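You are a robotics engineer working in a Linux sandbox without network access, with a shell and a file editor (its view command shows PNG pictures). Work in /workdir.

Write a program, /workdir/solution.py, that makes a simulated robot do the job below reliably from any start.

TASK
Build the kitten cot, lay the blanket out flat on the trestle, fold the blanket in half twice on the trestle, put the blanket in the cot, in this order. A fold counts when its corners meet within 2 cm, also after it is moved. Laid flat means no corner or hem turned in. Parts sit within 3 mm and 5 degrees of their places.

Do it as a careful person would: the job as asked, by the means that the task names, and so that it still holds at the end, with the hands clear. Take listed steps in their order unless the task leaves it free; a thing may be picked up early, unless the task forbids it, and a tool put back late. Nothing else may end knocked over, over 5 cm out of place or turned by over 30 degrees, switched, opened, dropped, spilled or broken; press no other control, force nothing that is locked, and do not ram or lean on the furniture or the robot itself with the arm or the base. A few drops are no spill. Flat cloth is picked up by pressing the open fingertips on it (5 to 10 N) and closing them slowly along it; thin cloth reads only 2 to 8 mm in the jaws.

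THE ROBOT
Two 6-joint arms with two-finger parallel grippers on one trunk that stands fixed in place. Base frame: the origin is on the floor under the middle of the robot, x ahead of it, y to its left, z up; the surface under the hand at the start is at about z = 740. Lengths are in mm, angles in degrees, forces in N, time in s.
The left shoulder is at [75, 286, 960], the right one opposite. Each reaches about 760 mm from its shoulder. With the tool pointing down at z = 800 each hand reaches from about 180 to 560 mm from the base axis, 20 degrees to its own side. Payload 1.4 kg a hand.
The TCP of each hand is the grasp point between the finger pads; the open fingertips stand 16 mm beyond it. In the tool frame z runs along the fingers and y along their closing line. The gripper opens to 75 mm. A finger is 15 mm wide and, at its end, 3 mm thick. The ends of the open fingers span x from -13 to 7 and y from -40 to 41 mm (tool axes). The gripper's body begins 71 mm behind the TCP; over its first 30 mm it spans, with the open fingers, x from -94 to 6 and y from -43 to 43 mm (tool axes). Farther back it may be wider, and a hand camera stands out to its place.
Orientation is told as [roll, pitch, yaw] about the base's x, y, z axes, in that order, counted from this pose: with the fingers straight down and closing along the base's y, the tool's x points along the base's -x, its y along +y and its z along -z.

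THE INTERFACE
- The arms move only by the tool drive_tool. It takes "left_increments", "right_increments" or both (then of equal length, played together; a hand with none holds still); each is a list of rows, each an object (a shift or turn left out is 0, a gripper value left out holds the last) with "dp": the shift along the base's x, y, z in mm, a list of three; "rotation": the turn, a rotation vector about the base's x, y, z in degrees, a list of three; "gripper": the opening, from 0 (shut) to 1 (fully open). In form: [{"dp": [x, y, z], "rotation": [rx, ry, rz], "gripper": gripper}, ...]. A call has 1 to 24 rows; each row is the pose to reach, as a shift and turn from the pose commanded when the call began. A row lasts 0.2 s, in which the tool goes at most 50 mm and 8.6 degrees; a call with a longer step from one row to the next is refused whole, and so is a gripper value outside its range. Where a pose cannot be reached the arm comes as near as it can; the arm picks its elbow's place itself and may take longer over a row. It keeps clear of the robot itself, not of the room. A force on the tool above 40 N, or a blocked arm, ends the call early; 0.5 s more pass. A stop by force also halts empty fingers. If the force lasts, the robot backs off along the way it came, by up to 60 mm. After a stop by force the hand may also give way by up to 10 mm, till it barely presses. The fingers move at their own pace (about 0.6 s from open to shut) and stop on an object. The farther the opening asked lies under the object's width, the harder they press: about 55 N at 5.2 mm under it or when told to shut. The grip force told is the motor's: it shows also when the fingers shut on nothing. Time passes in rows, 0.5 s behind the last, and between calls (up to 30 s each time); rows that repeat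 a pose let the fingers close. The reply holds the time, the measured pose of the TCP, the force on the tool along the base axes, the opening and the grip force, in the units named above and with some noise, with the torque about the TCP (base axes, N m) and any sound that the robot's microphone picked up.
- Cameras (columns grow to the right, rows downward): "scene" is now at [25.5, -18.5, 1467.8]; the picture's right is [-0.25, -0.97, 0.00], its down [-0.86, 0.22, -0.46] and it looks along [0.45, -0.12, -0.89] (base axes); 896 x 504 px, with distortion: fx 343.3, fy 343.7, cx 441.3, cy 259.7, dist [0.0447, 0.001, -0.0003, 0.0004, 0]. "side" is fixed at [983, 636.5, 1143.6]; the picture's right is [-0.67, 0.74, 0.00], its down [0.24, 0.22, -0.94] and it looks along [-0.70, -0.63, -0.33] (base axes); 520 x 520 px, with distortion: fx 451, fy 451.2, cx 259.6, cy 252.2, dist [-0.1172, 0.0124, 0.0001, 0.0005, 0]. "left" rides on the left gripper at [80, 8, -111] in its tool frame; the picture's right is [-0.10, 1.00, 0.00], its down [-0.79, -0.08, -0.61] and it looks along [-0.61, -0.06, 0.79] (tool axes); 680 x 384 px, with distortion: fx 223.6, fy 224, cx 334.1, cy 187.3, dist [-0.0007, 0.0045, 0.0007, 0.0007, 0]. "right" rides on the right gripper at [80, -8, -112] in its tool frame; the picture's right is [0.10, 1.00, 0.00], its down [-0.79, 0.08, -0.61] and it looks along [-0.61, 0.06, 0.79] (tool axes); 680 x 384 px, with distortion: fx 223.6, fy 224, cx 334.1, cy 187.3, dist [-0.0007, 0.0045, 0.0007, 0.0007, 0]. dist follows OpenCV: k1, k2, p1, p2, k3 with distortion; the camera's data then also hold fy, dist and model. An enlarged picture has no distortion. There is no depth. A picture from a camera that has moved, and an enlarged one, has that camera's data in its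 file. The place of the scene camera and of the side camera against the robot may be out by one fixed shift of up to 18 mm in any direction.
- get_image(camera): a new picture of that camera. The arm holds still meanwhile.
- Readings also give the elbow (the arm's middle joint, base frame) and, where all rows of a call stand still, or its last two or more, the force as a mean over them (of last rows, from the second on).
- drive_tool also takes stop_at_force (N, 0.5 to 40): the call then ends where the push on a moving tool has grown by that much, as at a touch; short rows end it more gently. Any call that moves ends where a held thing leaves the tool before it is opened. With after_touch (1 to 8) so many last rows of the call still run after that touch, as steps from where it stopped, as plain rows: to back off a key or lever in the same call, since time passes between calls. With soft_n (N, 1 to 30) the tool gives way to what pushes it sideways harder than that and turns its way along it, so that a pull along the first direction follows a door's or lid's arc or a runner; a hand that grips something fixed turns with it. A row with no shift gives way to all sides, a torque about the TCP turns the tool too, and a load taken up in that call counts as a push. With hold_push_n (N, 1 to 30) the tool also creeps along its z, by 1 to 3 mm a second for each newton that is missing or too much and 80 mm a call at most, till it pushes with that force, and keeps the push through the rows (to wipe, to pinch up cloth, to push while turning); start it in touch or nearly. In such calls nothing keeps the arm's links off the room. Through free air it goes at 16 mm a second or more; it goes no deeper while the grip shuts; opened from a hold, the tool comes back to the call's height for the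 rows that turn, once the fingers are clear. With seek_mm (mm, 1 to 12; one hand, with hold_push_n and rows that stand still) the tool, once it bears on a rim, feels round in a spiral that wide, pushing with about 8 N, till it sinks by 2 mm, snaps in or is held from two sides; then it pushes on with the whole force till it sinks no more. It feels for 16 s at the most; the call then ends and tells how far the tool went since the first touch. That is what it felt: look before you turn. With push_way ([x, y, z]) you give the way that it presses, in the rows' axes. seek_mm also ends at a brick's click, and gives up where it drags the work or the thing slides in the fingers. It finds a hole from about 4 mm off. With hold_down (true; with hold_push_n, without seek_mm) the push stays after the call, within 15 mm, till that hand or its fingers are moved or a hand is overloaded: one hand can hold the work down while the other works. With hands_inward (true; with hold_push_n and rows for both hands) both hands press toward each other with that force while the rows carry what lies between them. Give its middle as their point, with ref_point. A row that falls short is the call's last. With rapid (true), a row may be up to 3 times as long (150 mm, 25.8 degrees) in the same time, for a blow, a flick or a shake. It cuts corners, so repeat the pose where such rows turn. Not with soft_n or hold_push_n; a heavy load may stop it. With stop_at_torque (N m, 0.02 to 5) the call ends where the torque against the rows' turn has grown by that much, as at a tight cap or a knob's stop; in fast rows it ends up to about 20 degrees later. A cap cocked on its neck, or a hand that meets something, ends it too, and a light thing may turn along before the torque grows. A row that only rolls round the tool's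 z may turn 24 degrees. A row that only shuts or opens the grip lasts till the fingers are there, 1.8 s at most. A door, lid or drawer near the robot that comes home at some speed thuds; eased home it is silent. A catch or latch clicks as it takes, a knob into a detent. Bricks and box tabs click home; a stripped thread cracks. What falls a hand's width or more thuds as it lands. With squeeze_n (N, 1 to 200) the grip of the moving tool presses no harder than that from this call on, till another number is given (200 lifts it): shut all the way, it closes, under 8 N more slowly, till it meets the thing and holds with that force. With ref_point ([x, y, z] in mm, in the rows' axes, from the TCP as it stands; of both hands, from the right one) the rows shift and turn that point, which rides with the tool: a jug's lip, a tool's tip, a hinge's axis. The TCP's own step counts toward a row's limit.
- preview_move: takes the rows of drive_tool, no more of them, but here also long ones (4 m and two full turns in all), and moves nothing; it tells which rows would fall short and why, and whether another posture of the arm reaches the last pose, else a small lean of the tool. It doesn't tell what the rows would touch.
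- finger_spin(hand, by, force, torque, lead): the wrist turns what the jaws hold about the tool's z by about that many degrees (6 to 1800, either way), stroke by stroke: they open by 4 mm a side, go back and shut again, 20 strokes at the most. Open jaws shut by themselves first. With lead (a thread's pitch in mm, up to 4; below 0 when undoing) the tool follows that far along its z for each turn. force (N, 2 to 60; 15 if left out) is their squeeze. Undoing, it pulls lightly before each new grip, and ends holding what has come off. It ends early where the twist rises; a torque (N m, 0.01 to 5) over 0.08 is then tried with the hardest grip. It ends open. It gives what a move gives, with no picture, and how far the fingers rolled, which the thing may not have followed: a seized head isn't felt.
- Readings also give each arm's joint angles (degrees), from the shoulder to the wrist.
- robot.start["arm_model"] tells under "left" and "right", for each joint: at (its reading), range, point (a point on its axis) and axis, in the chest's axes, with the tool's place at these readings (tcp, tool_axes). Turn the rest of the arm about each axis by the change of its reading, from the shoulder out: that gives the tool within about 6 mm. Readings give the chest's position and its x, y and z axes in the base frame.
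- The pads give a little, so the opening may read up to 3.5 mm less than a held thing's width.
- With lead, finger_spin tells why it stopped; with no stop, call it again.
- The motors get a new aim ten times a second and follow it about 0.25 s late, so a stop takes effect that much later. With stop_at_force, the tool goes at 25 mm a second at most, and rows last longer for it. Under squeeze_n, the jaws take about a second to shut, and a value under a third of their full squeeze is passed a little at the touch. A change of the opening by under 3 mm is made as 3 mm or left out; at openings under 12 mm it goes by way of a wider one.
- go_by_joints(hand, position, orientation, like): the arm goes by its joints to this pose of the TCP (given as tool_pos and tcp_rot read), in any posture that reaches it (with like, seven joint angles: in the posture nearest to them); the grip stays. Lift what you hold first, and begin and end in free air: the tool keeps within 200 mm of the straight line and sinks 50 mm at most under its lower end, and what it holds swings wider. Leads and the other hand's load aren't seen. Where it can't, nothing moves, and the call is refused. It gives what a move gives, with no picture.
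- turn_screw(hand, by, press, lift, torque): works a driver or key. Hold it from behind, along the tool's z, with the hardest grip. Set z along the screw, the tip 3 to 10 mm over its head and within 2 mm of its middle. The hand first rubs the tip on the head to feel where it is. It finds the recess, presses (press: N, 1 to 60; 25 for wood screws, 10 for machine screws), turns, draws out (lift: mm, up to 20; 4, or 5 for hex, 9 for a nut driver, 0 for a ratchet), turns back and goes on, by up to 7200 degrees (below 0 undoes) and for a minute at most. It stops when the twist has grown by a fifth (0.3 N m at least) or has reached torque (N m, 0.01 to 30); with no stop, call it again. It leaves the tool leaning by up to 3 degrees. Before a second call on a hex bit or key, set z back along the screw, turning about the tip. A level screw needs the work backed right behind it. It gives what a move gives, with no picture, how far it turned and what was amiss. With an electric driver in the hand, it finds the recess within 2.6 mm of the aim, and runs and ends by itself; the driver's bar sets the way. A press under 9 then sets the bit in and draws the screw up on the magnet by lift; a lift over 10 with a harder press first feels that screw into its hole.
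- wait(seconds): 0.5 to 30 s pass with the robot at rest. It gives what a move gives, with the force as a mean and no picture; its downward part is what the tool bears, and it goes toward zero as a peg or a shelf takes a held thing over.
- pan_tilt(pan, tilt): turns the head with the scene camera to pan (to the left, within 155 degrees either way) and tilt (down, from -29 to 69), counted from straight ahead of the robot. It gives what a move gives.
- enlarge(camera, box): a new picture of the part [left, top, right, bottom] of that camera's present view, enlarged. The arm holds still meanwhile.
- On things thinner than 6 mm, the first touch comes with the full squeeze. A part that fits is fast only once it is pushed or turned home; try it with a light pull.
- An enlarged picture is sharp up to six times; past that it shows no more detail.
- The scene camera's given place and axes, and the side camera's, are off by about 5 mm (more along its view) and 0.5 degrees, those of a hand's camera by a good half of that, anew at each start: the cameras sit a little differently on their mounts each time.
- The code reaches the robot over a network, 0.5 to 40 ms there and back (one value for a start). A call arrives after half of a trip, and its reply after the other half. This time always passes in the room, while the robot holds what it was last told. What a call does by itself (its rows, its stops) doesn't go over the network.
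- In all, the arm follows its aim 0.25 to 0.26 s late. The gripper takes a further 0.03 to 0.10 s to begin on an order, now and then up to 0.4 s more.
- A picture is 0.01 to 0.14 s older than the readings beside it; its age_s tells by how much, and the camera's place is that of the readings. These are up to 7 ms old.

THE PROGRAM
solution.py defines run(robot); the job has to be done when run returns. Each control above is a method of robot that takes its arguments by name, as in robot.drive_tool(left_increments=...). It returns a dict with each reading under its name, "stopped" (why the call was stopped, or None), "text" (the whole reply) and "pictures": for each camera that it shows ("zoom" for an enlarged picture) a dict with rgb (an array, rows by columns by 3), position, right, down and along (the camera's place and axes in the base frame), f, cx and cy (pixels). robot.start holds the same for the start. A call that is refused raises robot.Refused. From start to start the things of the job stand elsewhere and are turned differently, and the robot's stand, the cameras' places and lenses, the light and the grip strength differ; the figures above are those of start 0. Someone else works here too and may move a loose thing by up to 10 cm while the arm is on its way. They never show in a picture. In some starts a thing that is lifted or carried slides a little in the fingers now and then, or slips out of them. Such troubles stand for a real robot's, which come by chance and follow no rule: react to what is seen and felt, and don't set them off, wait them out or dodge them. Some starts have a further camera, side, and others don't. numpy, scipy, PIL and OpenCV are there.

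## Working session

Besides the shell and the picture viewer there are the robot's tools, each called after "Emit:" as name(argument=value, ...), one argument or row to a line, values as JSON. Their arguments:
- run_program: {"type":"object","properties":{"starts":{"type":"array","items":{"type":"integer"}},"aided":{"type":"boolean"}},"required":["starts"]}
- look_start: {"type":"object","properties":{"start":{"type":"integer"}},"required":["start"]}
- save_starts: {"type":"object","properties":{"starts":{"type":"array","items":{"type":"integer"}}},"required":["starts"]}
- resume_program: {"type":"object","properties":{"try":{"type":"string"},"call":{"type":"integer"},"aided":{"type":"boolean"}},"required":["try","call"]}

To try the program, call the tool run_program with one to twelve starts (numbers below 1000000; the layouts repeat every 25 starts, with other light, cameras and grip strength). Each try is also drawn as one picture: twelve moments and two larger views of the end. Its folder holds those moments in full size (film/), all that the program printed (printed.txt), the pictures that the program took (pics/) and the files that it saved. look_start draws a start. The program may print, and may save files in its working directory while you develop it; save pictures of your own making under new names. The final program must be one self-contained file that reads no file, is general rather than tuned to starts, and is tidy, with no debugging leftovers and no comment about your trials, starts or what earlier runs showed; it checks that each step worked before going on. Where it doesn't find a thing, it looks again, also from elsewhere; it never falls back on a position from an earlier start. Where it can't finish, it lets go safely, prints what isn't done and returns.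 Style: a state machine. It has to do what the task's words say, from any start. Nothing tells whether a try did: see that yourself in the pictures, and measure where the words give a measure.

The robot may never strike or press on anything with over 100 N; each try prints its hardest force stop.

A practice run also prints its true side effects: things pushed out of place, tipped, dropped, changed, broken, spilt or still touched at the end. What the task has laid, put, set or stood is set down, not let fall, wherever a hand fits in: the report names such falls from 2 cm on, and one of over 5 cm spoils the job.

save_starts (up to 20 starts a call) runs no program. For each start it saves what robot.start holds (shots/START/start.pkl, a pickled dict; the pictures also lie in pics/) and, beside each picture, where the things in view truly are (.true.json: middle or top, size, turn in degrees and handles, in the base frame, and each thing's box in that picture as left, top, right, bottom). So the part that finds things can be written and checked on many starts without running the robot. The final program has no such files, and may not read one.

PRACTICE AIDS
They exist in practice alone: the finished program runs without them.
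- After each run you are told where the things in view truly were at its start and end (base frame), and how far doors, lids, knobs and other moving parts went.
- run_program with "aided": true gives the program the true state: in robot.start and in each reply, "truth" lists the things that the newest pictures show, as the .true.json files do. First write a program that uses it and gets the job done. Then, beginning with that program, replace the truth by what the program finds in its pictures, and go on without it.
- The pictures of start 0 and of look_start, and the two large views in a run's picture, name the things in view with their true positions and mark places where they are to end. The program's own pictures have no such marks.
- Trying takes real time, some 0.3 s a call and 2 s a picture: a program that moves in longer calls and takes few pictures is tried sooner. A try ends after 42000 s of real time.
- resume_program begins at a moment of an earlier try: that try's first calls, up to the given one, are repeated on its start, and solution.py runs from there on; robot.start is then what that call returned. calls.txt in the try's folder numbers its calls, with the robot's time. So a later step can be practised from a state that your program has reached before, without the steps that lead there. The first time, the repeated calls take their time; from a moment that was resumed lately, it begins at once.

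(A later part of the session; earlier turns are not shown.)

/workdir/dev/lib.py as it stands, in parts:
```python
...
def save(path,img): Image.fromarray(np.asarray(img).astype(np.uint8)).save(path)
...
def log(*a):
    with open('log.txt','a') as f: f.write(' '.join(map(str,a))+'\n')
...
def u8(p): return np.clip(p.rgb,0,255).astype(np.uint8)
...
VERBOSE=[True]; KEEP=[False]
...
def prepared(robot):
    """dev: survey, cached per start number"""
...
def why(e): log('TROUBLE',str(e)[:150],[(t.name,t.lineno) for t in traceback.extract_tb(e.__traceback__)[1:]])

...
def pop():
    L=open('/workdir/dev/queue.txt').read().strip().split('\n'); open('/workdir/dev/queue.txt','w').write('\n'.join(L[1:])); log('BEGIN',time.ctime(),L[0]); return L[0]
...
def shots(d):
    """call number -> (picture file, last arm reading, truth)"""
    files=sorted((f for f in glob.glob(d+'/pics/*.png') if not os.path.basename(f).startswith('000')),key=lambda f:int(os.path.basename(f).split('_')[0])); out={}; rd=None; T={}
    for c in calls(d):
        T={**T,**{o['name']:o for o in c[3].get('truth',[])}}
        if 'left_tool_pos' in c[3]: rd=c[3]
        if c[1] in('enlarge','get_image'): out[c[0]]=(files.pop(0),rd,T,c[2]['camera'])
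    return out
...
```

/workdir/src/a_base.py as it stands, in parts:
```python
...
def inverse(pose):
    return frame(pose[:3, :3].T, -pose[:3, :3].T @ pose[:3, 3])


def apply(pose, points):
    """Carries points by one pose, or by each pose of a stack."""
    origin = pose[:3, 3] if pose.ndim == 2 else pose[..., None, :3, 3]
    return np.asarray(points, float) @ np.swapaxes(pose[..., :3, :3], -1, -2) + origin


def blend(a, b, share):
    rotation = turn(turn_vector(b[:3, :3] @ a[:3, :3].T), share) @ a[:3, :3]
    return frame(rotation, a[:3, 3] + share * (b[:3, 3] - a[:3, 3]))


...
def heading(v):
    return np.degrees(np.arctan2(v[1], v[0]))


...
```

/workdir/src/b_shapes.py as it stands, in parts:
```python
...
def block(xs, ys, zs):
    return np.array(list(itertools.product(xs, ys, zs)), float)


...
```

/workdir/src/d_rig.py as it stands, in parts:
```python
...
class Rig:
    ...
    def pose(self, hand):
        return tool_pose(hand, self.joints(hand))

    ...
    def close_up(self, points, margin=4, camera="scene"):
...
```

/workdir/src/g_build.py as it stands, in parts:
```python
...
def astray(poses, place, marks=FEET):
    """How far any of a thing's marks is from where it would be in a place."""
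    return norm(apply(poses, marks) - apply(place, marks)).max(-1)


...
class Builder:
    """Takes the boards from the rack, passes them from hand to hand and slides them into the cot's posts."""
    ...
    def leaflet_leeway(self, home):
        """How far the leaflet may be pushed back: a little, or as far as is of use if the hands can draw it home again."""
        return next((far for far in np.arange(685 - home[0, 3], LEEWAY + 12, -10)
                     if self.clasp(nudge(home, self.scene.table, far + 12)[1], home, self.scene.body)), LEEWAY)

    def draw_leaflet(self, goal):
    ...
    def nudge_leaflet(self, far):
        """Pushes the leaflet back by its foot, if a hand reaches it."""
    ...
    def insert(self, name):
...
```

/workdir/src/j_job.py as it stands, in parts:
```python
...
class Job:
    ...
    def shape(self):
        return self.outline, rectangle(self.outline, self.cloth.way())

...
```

```bash
cd /workdir && ls runs/129_start224; for s in 223 224 217 23 24 124 117 118 18 43 103 210; do echo == $s; grep -E "nudge|leaflet|reach" runs/129_start$s/log.txt | grep -v "Could not\|TROUBLE" | cut -c1-100 | head -8; done; tail -5 runs/129_start103/log.txt | cut -c1-200
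```

```text
calls.pkl
calls.txt
d001_board.jpg
d002_board.jpg
d003_board.jpg
d004_board.jpg
d005_board.jpg
d006_board.jpg
d007_board.jpg
d008_board.jpg
d009_board.jpg
d010_board.jpg
d011_board.jpg
d012_board.jpg
d013_board.jpg
d014_board.jpg
d015_board.jpg
d016_board.jpg
d017_board.jpg
d018_board.jpg
d019_board.jpg
d020_board.jpg
d021_board.jpg
d022_board.jpg
film.png
log.txt
printed.txt
solution.py
src.txt
start.pkl
== 223
[3 t=5.1 r=72] reach 0.46 
[58 t=105.6 r=237] reach 3.88 
[68 t=123.7 r=263] reach 0.96 
[249 t=331.1 r=612] nudge right 58.71 [ 571.8 -105.9  740. ] [ 683.2 -131.9  740. ] -90.34 
[254 t=348.3 r=627] leaflet [ 670.8 -120.8  740. ] -90.23 0.76 0.64 
[274 t=381.6 r=663] leaflet [ 670.8 -121.   740. ] -90.21 0.76 0.63 
[274 t=381.6 r=664] draw leaflet [ 670.8 -121.   740. ] [ 586.7 -108.2  740. ] [array([ 0.7, -0.2, -
[295 t=422.1 r=704] leaflet [596.8 -62.7 740. ] -91.88 0.76 0.65 
== 224
[3 t=5.0 r=106] reach inf 
[12 t=44.7 r=164] reach 0.98 
[73 t=133.3 r=294] reach 4.45 
[82 t=150.2 r=317] reach 0.86 
[151 t=249.4 r=464] nudge left -102.90 [578.8 -30.5 740. ] [680.6   9.4 740. ] -89.95 
[157 t=267.3 r=480] leaflet [676.4   0.7 740. ] -90.94 0.75 0.64 
[178 t=300.1 r=519] leaflet [676.3   0.6 740. ] -90.94 0.75 0.64 
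[178 t=300.1 r=520] draw leaflet [676.3   0.6 740. ] [593.5 -25.9 740. ] [array([ 0.7, -0.2, -0.6]),
== 217
[3 t=5.1 r=105] reach inf 
[12 t=43.5 r=153] reach 2.43 
[70 t=125.2 r=278] reach 0.02 
[147 t=222.4 r=426] nudge left -10.87 [608.2 240.2 740. ] [685.  242.6 740. ] -90.15 
[152 t=236.2 r=442] leaflet [680.2 238.4 740. ] -91.85 0.80 0.40 
[191 t=300.5 r=529] leaflet [680.2 238.3 740. ] -91.84 0.78 0.39 
[191 t=300.5 r=530] draw leaflet [680.2 238.3 740. ] [619.  239.9 740. ] [array([ 0.8, -0.1, -0.6]),
[201 t=327.6 r=584] leaflet [610.8 267.7 740. ] -86.89 0.78 0.43 
== 23
[6 t=6.0 r=12] leaflet [ 575.4 -103.   740. ] -97.17 0.72 0.60 
[42 t=72.2 r=162] reach 0.47 
[102 t=175.7 r=305] reach 3.64 
[111 t=193.4 r=329] reach 0.77 
[179 t=290.8 r=475] nudge right 59.20 [ 575.4 -103.   740. ] [ 683.5 -126.9  740. ] -89.82 
[184 t=307.5 r=494] leaflet [ 675.2 -116.1  740. ] -87.73 0.73 0.58 
[206 t=342.3 r=533] leaflet [ 675.2 -116.1  740. ] -87.74 0.73 0.57 
[206 t=342.3 r=535] draw leaflet [ 675.2 -116.1  740. ] [ 590.4 -105.   740. ] [array([ 0.8, -0.2, -
== 24
[3 t=5.1 r=87] reach inf 
[12 t=44.7 r=163] reach 0.46 
[70 t=128.1 r=292] reach 4.91 
[79 t=145.3 r=315] reach 0.93 
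[142 t=237.7 r=451] nudge left -101.18 [579.2 -24.6 740.5] [680.8  14.5 740.4] -89.95 
[148 t=255.4 r=468] leaflet [677.5   5.7 740. ] -90.76 0.74 0.64 
[167 t=286.2 r=503] leaflet [677.5   5.7 740. ] -90.76 0.74 0.64 
[167 t=286.2 r=504] draw leaflet [677.5   5.7 740. ] [593.9 -20.1 740.5] [array([ 0.7, -0.2, -0.6]),
== 124
[3 t=5.0 r=103] reach inf 
[12 t=44.5 r=163] reach 0.46 
[82 t=137.9 r=308] reach 5.34 
[92 t=155.7 r=332] reach 1.02 
[155 t=247.4 r=470] nudge left -91.16 [571.9 -27.6 740. ] [681.1  11.3 740. ] -90.12 
[161 t=265.9 r=487] leaflet [677.1  -1.9 740. ] -91.87 0.77 0.63 
[172 t=285.2 r=508] leaflet [677.   -1.8 740. ] -91.89 0.77 0.63 
[172 t=285.2 r=510] draw leaflet [677.   -1.8 740. ] [587.7 -23.7 740. ] [array([ 0.7, -0.2, -0.6]),
== 117
[3 t=5.1 r=90] reach inf 
[12 t=43.5 r=146] reach 1.73 
[69 t=127.3 r=277] reach 0.02 
[260 t=335.0 r=641] nudge left -11.55 [600.  245.1 740. ] [675.  247.4 740. ] -90.28 
[265 t=348.9 r=655] leaflet [668.6 243.1 740. ] -91.55 0.81 0.49 
[309 t=415.9 r=732] leaflet [668.9 243.1 740. ] -91.56 0.80 0.48 
[309 t=415.9 r=733] draw leaflet [668.9 243.1 740. ] [610.4 244.8 740. ] [array([ 0.8, -0.1, -0.6]),
[319 t=443.9 r=764] leaflet [602.2 272.7 740. ] -86.99 0.79 0.47 
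== 118
[3 t=4.9 r=102] reach inf 
[13 t=40.7 r=149] reach 1.82 
[106 t=199.3 r=380] reach 2.22 
[116 t=214.9 r=401] reach 0.38 
[178 t=301.6 r=544] nudge left -157.99 [638.1 -71.3 740. ] [675.3 -57.5 740. ] -90.33 
[184 t=319.7 r=558] leaflet [677.1 -67.9 740. ] -89.51 0.73 0.55 
[197 t=339.1 r=583] leaflet [677.1 -68.1 740. ] -89.43 0.73 0.54 
== 18
[3 t=4.9 r=104] reach inf 
[13 t=40.2 r=144] reach 1.88 
[96 t=174.6 r=336] reach 1.35 
[157 t=257.3 r=472] nudge left -115.68 [634.2 -70.1 740.5] [684.2 -55.1 740.4] -90.14 
[163 t=278.8 r=488] leaflet [682.9 -62.5 740. ] -89.23 0.73 0.51 
[177 t=299.0 r=514] leaflet [683.  -62.4 740. ] -89.23 0.73 0.51 
[177 t=299.0 r=515] draw leaflet [683.  -62.4 740. ] [641.5 -69.  740.4] [array([ 0.8, -0.1, -0.6]),
[187 t=325.0 r=539] leaflet [668.8 -17.4 740. ] -83.12 0.73 0.47 
== 43
[6 t=6.6 r=12] leaflet [637.5 -72.2 740. ] -83.08 0.74 0.35 
[42 t=67.4 r=160] reach inf 
[52 t=102.2 r=191] reach 1.81 
[163 t=303.2 r=485] reach 2.11 
[173 t=317.8 r=506] reach 0.02 
[233 t=401.7 r=639] nudge left -165.03 [637.5 -72.2 740. ] [674.7 -57.7 740. ] -90.18 
[239 t=419.8 r=652] leaflet [673.6 -66.6 740. ] -89.24 0.73 0.47 
[252 t=438.7 r=675] leaflet [673.5 -66.6 740. ] -89.28 0.73 0.43 
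== 103
[3 t=6.1 r=108] reach 3.93 
[14 t=43.0 r=143] reach 2.21 
[97 t=159.4 r=322] reach 0.30 
Not done: make room for the blanket; lay the blanket out flat; fold the blanket in half; check that 
== 210
[3 t=4.9 r=66] reach inf 
[12 t=40.5 r=116] reach 0.53 
[75 t=133.6 r=278] reach 10.18 
[84 t=150.6 r=301] reach 0.65 
[145 t=235.8 r=435] nudge left -170.00 [632.9 112.7 740. ] [681.2 139.2 740. ] -85.95 
[150 t=253.3 r=449] leaflet [682.4 132.6 740. ] -86.00 0.75 0.64 
[170 t=284.3 r=493] leaflet [682.4 132.6 740. ] -85.99 0.75 0.66 
[170 t=284.3 r=495] draw leaflet [682.4 132.6 740. ] [640.3 115.7 740. ] [array([ 0.7, -0.3, -0.6]),
[185 t=244.7 r=661] cot [637.8  35.7 740.2] -40.78 0.96 
Could not make room for the blanket: the trestle has no room for it within both hands' reach.
TROUBLE the trestle has no room for it within both hands' reach [('make_room', 130), ('choose_spot', 97)]
Not done: make room for the blanket; lay the blanket out flat; fold the blanket in half; check that the corners of the first fold meet; fold the blanket in half again; check that the corners of the se
END
```

```bash
cd /workdir && sed -i '/trace("drawn", tuck=self)/d' src/g_build.py && sed -n '/^def whole/,/^def [a-v]/p' dev/lib.py | head -50; sed -n 95,135p dev/lib.py | cut -c1-220
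```

```text
def whole(robot,first='FETCH_BOARD'):
    g,sc=prepared(robot); j=Job(robot); j.rig,j.scene,j.homes=g,sc,dict(cot=sc.cot,rack=sc.rack,leaflet=sc.leaflet); j.builder,j.cloth=Builder(g,sc),Cloth(g,sc); j.spreader,j.folder=Spreader(j.cloth),Folder(j.cloth)
    if first=='MAKE_ROOM': no_build()
    j.run(State[first]); return j
def again(robot,run,call):
        if tag and not j.setbacks[st]:
            try: fold_state(c,c.look(apply(j.scene.cot,COT_RIM)) if tag=='COT' else j.outline,tag)
            except Exception as e: why(e)
        tag=''; checkpoint(j.rig,j,st)
        if st.name in VARY: vary(VARY[st.name])
        if st.name in HALT or s.t>CAP[0]+200 and st.name!='CHECK_BED' or s.t>CAP[0] and st.name in('SPREAD','PASS_BOARD','FETCH_BOARD'): raise SystemError('halt')
    if peek and PEEK:
        c,nips=peek; rig=c.rig
        while rig.queue: rig._send({})
        h=PEEK[0]; n=nips[h]; PEEK[1].append(np.concatenate([cv2.resize(u8(rig.close_up(n.point+block((-45,55),(-65,65),[15]),0)),(360,280),interpolation=cv2.INTER_AREA),cv2.resize(np.asarray(s.enlarge(camera=h,box=[250,
        a=(a[0],rig.gap(h),'tips',((apply(rig.pose(h),TIP+np.outer((-.5,.5),EY)*rig.gap(h))-n.point)@A).round().astype(int).tolist(),'C',((C-n.point)@A).astype(int).tolist())
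    if flap:
        f,h,o,hold=flap; A=turn(EZ,f.way); L=(o.points-hold)@A; sd=f.sides[h]; bare=sample(colour_masks(o.picture)['green'].astype(np.float32),o.picture.pixels(o.points+6*o.outward))>.5; ok=bare&(o.outward@A[:,1]*sd>.8)
        a+=('tip',((hold-f.starts[h])@A).round().astype(int).tolist(),'hem',[int(np.median(L[m,1])*sd) if m.any() else None for r in (50,90,130) for m in [ok&(abs(L[:,0]-r)<15)]])
    if tuck:
        c=tuck; at=(tip(c.rig.pose('left'))+tip(c.rig.pose('right')))/2; at=at_height(at,(at[2]+760)/2); img=cv2.resize(u8(c.rig.close_up(at+block((-190,190),(-190,190),[0]),0)),(460,400),interpolation=cv2.INTER_AREA)
        if 'side' in s.start['pictures'] and VERBOSE[0]: img=np.concatenate([img,side_view(at,230,200,(460,400))])
        C=np.array(s.T['blanket']['own_corners'],float)[c.ids][[1,0,3,2]]; a+=((C-at_height(C[0],740)).astype(int).tolist(),'max',int(max(norm((p-q)[:2]) for p in C for q in C)),'span',c.span(),norm(tip(c.rig.goal['left'
    if marked:
        p,pts=marked; im=u8(p); [cv2.circle(im,tuple(u.astype(int)),1,(255,255,0),-1) for u in p.pixels(pts)]; im=cv2.resize(im,(im.shape[1]*400//im.shape[0],400),interpolation=cv2.INTER_AREA); img=im if img is None else
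    if grips:
        rig,nips=grips; ims=[cv2.resize(np.asarray(s.enlarge(camera=h,box=[250,130,430,270])['pictures']['zoom']['rgb']).astype(np.uint8),(360,280)) for h in nips]; img=np.concatenate(ims,1)
        if 'blanket' in s.T:
            C=np.array(s.T['blanket']['own_corners'])
            for h,n in nips.items():
                d=C-tip(rig.pose(h)); d=d[np.argsort(norm(d))]; d=d[norm(d)<max(norm(d[0])+1,70)]; a+=('CORNER',(d@turn(EZ,n.closing+180*(n.back<0))).astype(int).tolist())
    if hands and VERBOSE[0]:
        ims=[np.asarray(s.get_image(camera=h)['pictures'][h]['rgb']).astype(np.uint8) for h in hands if h in s.start['pictures']]
        ims=[cv2.resize(i[120:384,190:490],(575,506),interpolation=cv2.INTER_CUBIC) if i.shape[0]==384 else cv2.resize(i,(506,506)) if i.shape[0]==520 else cv2.resize(i[:,150:750],(600,506)) for i in ims]
        img=np.concatenate(ims,1)
    if (outline is not None or hands) and 'blanket' in s.T: a=a+('TRUE',np.array(s.T['blanket']['own_corners']).astype(int).tolist(),s.T['blanket'].get('lies_open'))
    if state:
        c=state[0]; c.rig.close_up(apply(c.scene.cot,COT_RIM),0); C=np.array(s.T['blanket']['own_corners'],float)[c.ids][[1,0,3,2]]; v=c.scene.cot[:3,1]*np.sign(c.scene.cot[0,1]); A=np.array([np.cross(v,EZ),v,EZ]).T
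        log('FOLD'+state[1],*((C[1:]-at_height(C[0],740))@A).round().astype(int).tolist(),'max',int(max(norm((p-q)[:2]) for p in C for q in C)))
    if keep_at: checkpoint(keep_at[0].rig,*keep_at)
    if show is not None or img is not None:
        _k[0]+=1; tag=f'd{_k[0]:03d}_{a[0]}.jpg'.replace(' ','_'); Image.fromarray(draw(*show) if img is None else img).save(tag,quality=88)
    log(f'[{s.n} t={s.t} r={time.time()-s.t0:.0f}]',*map(fmt,a),tag)
def show_outline(o,T=None,marks=()):
    p=o.picture; im=u8(p)
    for u in p.pixels(o.points[::2]): cv2.circle(im,tuple((u*16).astype(int)),10,(255,255,0),-1,cv2.LINE_AA,4)
```

View /workdir/runs/129_start224/film.png

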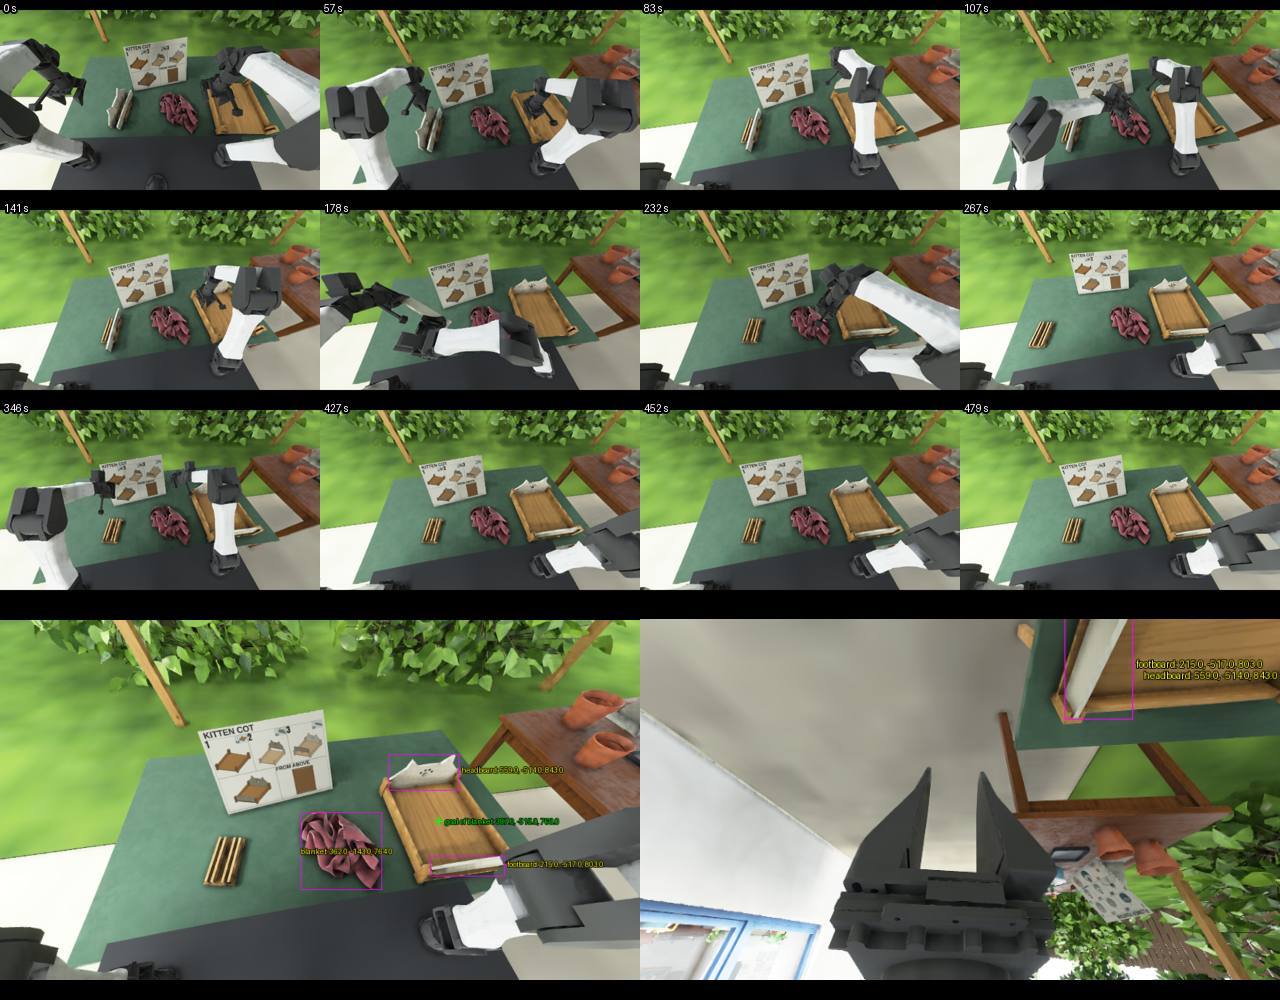

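```bash
cd /workdir && cat > solution.py <<'EOF'
import sys; sys.path.insert(0,'/workdir/dev')
from lib import *
@guard
def run(robot):
    VERBOSE[0]=False; CAP[0]=1150
    g,sc=prepared(robot); b=Builder(g,sc); home=sc.leaflet
    far=b.leaflet_leeway(home); log('far',far,home[:3,3],heading(home[:3,0]))
    b.nudge_leaflet(far)
    move=g.move; shots=[]
    def spy(*a,**k):
        k.pop('more',None); r=move(*a,**k)
        shots.append(cv2.resize(u8(g.close_up(apply(sc.leaflet,block((-300,300),(-60,140),(0,150))),0)),(560,320),interpolation=cv2.INTER_AREA))
        log('tips',[apply(inverse(home),tip(g.pose(h))).round().tolist() for h in HANDS],[apply(inverse(home),tip(g.goal[h])).round().tolist() for h in HANDS]); return r
    for k in range(2):
        off=astray(sc.leaflet,home,[LEAFLET_MIDDLE]); log('OFF',off)
        if off<25: break
        if k==0: g.move=spy
        try: b.draw_leaflet(blend(home,sc.leaflet,0.15))
        except Trouble as e: why(e)
        g.move=move
    log('OFF',astray(sc.leaflet,home,[LEAFLET_MIDDLE]))
    if shots: Image.fromarray(np.concatenate(shots[:8],1)).save('shots.jpg')
    log('END')
EOF
```

```text
(no output)
```

Emit:
run_program(
  starts=[223,224,217,210],
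  aided=true,
)

```text
start 223: the program ran to its end; ended at 83 s after 33 calls; force stops 0; side effects: none; picture: runs/130_start223/film.png
truly, at the start (base frame, mm): headboard middle [428.0, 280.0, 820.0], turned 13.0 degrees; footboard middle [440.0, 231.0, 781.0], turned 13.0 degrees; blanket middle [448.0, -188.0, 764.0], its own corners [[390.0, -128.0, 745.0], [510.0, -71.0, 749.0], [404.0, -243.0, 792.0], [285.0, -266.0, 746.0]], 23% lying open; cot top [385.0, -570.0, 768.0], turned -90.0 degrees; kitten cot middle [385.0, -570.0, 782.0], turned -90.0 degrees; board rack middle [434.0, 256.0, 753.0], turned 13.0 degrees; cot leaflet middle [660.0, -123.0, 873.0], turned -97.0 degrees
truly, at the end (base frame, mm): headboard middle [428.0, 280.0, 820.0], turned 13.0 degrees; footboard middle [440.0, 231.0, 781.0], turned 13.0 degrees; blanket middle [448.0, -188.0, 764.0], its own corners [[390.0, -128.0, 745.0], [510.0, -71.0, 749.0], [404.0, -243.0, 792.0], [285.0, -266.0, 746.0]], 23% lying open; cot top [384.0, -569.0, 768.0], turned -90.0 degrees

start 224: the program ran to its end; ended at 80 s after 31 calls; force stops 0; side effects: none; picture: runs/130_start224/film.png
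truly, at the start (base frame, mm): headboard middle [373.0, 252.0, 820.0], turned -11.0 degrees; footboard middle [363.0, 203.0, 781.0], turned -11.0 degrees; blanket middle [362.0, -143.0, 764.0], its own corners [[302.0, -91.0, 744.0], [434.0, -32.0, 754.0], [351.0, -159.0, 811.0], [207.0, -238.0, 743.0]], 22% lying open; trestle top [530.0, -100.0, 740.0], turned -90.0 degrees; cot top [385.0, -520.0, 768.0], turned -90.0 degrees; board rack middle [368.0, 227.0, 753.0], turned -11.0 degrees; kitten cot middle [385.0, -520.0, 782.0], turned -90.0 degrees
truly, at the end (base frame, mm): headboard middle [373.0, 252.0, 820.0], turned -11.0 degrees; footboard middle [363.0, 203.0, 781.0], turned -11.0 degrees; blanket middle [362.0, -143.0, 764.0], its own corners [[302.0, -91.0, 744.0], [434.0, -32.0, 754.0], [351.0, -159.0, 811.0], [207.0, -238.0, 743.0]], 22% lying open; trestle top [530.0, -100.0, 740.0], turned -90.0 degrees; cot top [385.0, -520.0, 768.0], turned -90.0 degrees

start 217: the program ran to its end; ended at 78 s after 30 calls; force stops 0; side effects: none; picture: runs/130_start217/film.png
truly, at the start (base frame, mm): headboard middle [430.0, 384.0, 820.0], turned 30.0 degrees; footboard middle [455.0, 341.0, 781.0], turned 30.0 degrees; blanket middle [491.0, 43.0, 765.0], its own corners [[442.0, 108.0, 746.0], [574.0, 143.0, 754.0], [469.0, 25.0, 795.0], [330.0, -32.0, 743.0]], 21% lying open; trestle top [580.0, 50.0, 740.0], turned -90.0 degrees; cot top [435.0, -370.0, 768.0], turned -90.0 degrees; board rack middle [443.0, 362.0, 753.0], turned 30.0 degrees; kitten cot middle [435.0, -370.0, 782.0], turned -90.0 degrees
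truly, at the end (base frame, mm): headboard middle [430.0, 384.0, 820.0], turned 30.0 degrees; footboard middle [455.0, 341.0, 781.0], turned 30.0 degrees; blanket middle [492.0, 42.0, 764.0], its own corners [[442.0, 108.0, 745.0], [575.0, 144.0, 753.0], [457.0, -8.0, 784.0], [330.0, -32.0, 743.0]], 23% lying open; trestle top [580.0, 50.0, 740.0], turned -90.0 degrees; cot top [435.0, -370.0, 768.0], turned -90.0 degrees

start 210: the program ran to its end; ended at 84 s after 31 calls; force stops 0; side effects: none; picture: runs/130_start210/film.png
truly, at the start (base frame, mm): headboard middle [463.0, 463.0, 820.0], turned -6.0 degrees; footboard middle [457.0, 413.0, 781.0], turned -6.0 degrees; blanket middle [383.0, -77.0, 764.0], its own corners [[328.0, -23.0, 744.0], [468.0, 27.0, 755.0], [359.0, -96.0, 789.0], [228.0, -168.0, 743.0]], 23% lying open; trestle top [530.0, 0.0, 740.0], turned -90.0 degrees; cot top [385.0, -420.0, 768.0], turned -90.0 degrees; board rack middle [460.0, 438.0, 753.0], turned -6.0 degrees; kitten cot middle [385.0, -420.0, 782.0], turned -90.0 degrees
truly, at the end (base frame, mm): headboard middle [463.0, 463.0, 820.0], turned -6.0 degrees; footboard middle [457.0, 413.0, 781.0], turned -6.0 degrees; blanket middle [383.0, -77.0, 764.0], its own corners [[328.0, -23.0, 744.0], [468.0, 27.0, 755.0], [359.0, -96.0, 789.0], [228.0, -168.0, 743.0]], 23% lying open; trestle top [530.0, 0.0, 740.0], turned -90.0 degrees; cot top [385.0, -420.0, 768.0], turned -90.0 degrees
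```

```bash
cd /workdir && for s in 223 224 217 210; do echo == $s; grep -E "far|tips|OFF|leaflet|TROUBLE" runs/130_start$s/log.txt | cut -c1-150; done; rm -f /tmp/m.png; python3 - <<'EOF'
from PIL import Image; import numpy as np
a=np.array(Image.open('/workdir/runs/130_start224/shots.jpg')); n=a.shape[1]//560; ims=[a[:,i*560:(i+1)*560] for i in range(n)]
while len(ims)%3: ims.append(ims[0]*0)
Image.fromarray(np.concatenate([np.concatenate(ims[i:i+3],1) for i in range(0,len(ims),3)])).save('/tmp/m.png')
EOF
```

```text
== 223
far 113.17741083959288 [ 571.8 -105.9  740. ] -97.86168046005616
[10 t=33.4 r=49] leaflet [ 670.4 -121.6  740. ] -88.88 0.78 0.65 
OFF 99.34493469538073
[10 t=33.4 r=50] draw leaflet [ 670.4 -121.6  740. ] [ 586.6 -108.3  740. ] [array([ 0.8, -0.2, -0.6]), array([ 0.8,  0.1, -0.6])] 
tips [[-244.0, 114.0, 46.0], [232.0, 189.0, 45.0]] [[-243.0, 114.0, 42.0], [231.0, 189.0, 42.0]]
tips [[-224.0, 120.0, 44.0], [210.0, 185.0, 37.0]] [[-213.0, 118.0, 42.0], [201.0, 184.0, 42.0]]
tips [[-218.0, 121.0, 46.0], [206.0, 183.0, 38.0]] [[-213.0, 118.0, 42.0], [201.0, 184.0, 42.0]]
tips [[-209.0, 69.0, 45.0], [209.0, 78.0, 42.0]] [[-211.0, 62.0, 42.0], [209.0, 72.0, 42.0]]
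tips [[-239.0, 60.0, 35.0], [238.0, 70.0, 38.0]] [[-241.0, 61.0, 42.0], [239.0, 73.0, 42.0]]
tips [[-257.0, 9.0, 34.0], [254.0, 18.0, 37.0]] [[-255.0, 9.0, 42.0], [255.0, 21.0, 42.0]]
[26 t=61.1 r=77] leaflet [ 610.6 -108.8  740. ] -96.13 0.77 0.57 
OFF 39.03454282647301
[26 t=61.1 r=78] draw leaflet [ 610.6 -108.8  740. ] [ 577.6 -106.4  740. ] [array([ 0.7, -0.4, -0.6]), array([ 0.6,  0.2, -0.8])] 
[33 t=82.7 r=95] leaflet [ 599.5 -107.4  740. ] -95.78 0.76 0.66 
OFF 28.09673646931828
== 224
far 106.15912444134142 [578.8 -30.5 740. ] -77.58373032439673
[10 t=34.3 r=46] leaflet [674.5   1.3 740. ] -91.23 0.78 0.65 
OFF 98.34116812041971
[10 t=34.3 r=46] draw leaflet [674.5   1.3 740. ] [593.2 -25.8 740. ] [array([ 0.7, -0.2, -0.6]), array([ 0.8,  0.2, -0.6])] 
tips [[-232.0, 208.0, 46.0], [234.0, 94.0, 46.0]] [[-232.0, 207.0, 42.0], [235.0, 94.0, 42.0]]
tips [[-216.0, 206.0, 44.0], [226.0, 101.0, 48.0]] [[-202.0, 200.0, 42.0], [206.0, 101.0, 42.0]]
tips [[-209.0, 208.0, 48.0], [218.0, 103.0, 47.0]] [[-202.0, 200.0, 42.0], [206.0, 101.0, 42.0]]
tips [[-209.0, 87.0, 44.0], [213.0, 66.0, 43.0]] [[-210.0, 75.0, 42.0], [210.0, 60.0, 42.0]]
tips [[-239.0, 75.0, 41.0], [237.0, 57.0, 32.0]] [[-240.0, 76.0, 42.0], [240.0, 58.0, 42.0]]
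tips [[-257.0, 26.0, 38.0], [253.0, 7.0, 35.0]] [[-256.0, 24.0, 42.0], [253.0, 6.0, 42.0]]
[25 t=59.7 r=72] leaflet [620.8 -13.3 740. ] -82.37 0.77 0.55 
OFF 44.41553652216353
[25 t=59.7 r=73] draw leaflet [620.8 -13.3 740. ] [585.1 -28.  740. ] [array([ 0.5, -0.3, -0.8]), array([ 0.6,  0.4, -0.6])] 
[31 t=80.0 r=90] leaflet [611.3 -18.4 740. ] -83.02 0.77 0.50 
OFF 34.02959045459166
== 217
far 76.78716537909122 [608.2 240.2 740. ] -89.20313482346462
[7 t=29.8 r=44] leaflet [677.3 239.7 740. ] -92.03 0.81 0.35 
OFF 69.17772223438662
[7 t=29.8 r=45] draw leaflet [677.3 239.7 740. ] [618.6 240.1 740. ] [array([ 0.8, -0.1, -0.6]), array([ 0.9,  0.4, -0.3])] 
tips [[-236.0, 133.0, 46.0], [243.0, 109.0, 46.0]] [[-236.0, 133.0, 42.0], [244.0, 109.0, 42.0]]
tips [[-218.0, 132.0, 42.0], [217.0, 111.0, 40.0]] [[-206.0, 131.0, 42.0], [214.0, 111.0, 42.0]]
tips [[-212.0, 133.0, 43.0], [212.0, 110.0, 41.0]] [[-206.0, 131.0, 42.0], [214.0, 111.0, 42.0]]
tips [[-202.0, 70.0, 40.0], [210.0, 61.0, 35.0]] [[-209.0, 64.0, 42.0], [211.0, 61.0, 42.0]]
tips [[-237.0, 64.0, 41.0], [241.0, 59.0, 32.0]] [[-239.0, 64.0, 42.0], [241.0, 61.0, 42.0]]
tips [[-252.0, 12.0, 34.0], [257.0, 9.0, 33.0]] [[-255.0, 12.0, 42.0], [255.0, 8.0, 42.0]]
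[23 t=55.6 r=88] leaflet [636.4 229.1 740. ] -90.47 0.80 0.45 
OFF 31.043511610726505
[23 t=55.6 r=89] draw leaflet [636.4 229.1 740. ] [612.4 238.5 740. ] [array([ 0.7, -0.3, -0.6]), array([ 0.7,  0.4, -0.6])] 
[30 t=77.5 r=113] leaflet [624.1 231.1 740. ] -89.43 0.79 0.48 
OFF 18.477139362316393
== 210
far 52.11877137566057 [632.9 112.7 740. ] -75.92698712965982
[8 t=30.4 r=41] leaflet [681.7 132.7 740. ] -86.00 0.75 0.66 
OFF 51.41073882879389
[8 t=30.4 r=42] draw leaflet [681.7 132.7 740. ] [640.2 115.7 740. ] [array([ 0.8, -0.1, -0.6]), array([ 0.8,  0.3, -0.5])] 
tips [[-232.0, 147.0, 43.0], [239.0, 61.0, 45.0]] [[-235.0, 145.0, 42.0], [238.0, 61.0, 42.0]]
tips [[-216.0, 139.0, 38.0], [222.0, 69.0, 46.0]] [[-205.0, 140.0, 42.0], [208.0, 67.0, 42.0]]
tips [[-210.0, 141.0, 42.0], [216.0, 70.0, 46.0]] [[-205.0, 140.0, 42.0], [208.0, 67.0, 42.0]]
tips [[-215.0, 78.0, 48.0], [211.0, 58.0, 42.0]] [[-210.0, 65.0, 42.0], [210.0, 54.0, 42.0]]
tips [[-242.0, 66.0, 43.0], [239.0, 53.0, 35.0]] [[-240.0, 66.0, 42.0], [240.0, 53.0, 42.0]]
tips [[-259.0, 12.0, 38.0], [253.0, 2.0, 35.0]] [[-256.0, 15.0, 42.0], [254.0, 1.0, 42.0]]
[24 t=59.7 r=69] leaflet [659.5 127.5 740. ] -79.63 0.76 0.64 
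OFF 29.3516530871254
[24 t=59.7 r=70] draw leaflet [659.5 127.5 740. ] [636.9 114.9 740. ] [array([ 0.6,  0. , -0.8]), array([ 0.8,  0.3, -0.5])] 
[31 t=84.1 r=90] leaflet [661.2 124.2 740. ] -79.28 0.76 0.66 
OFF 30.16686714701558
```

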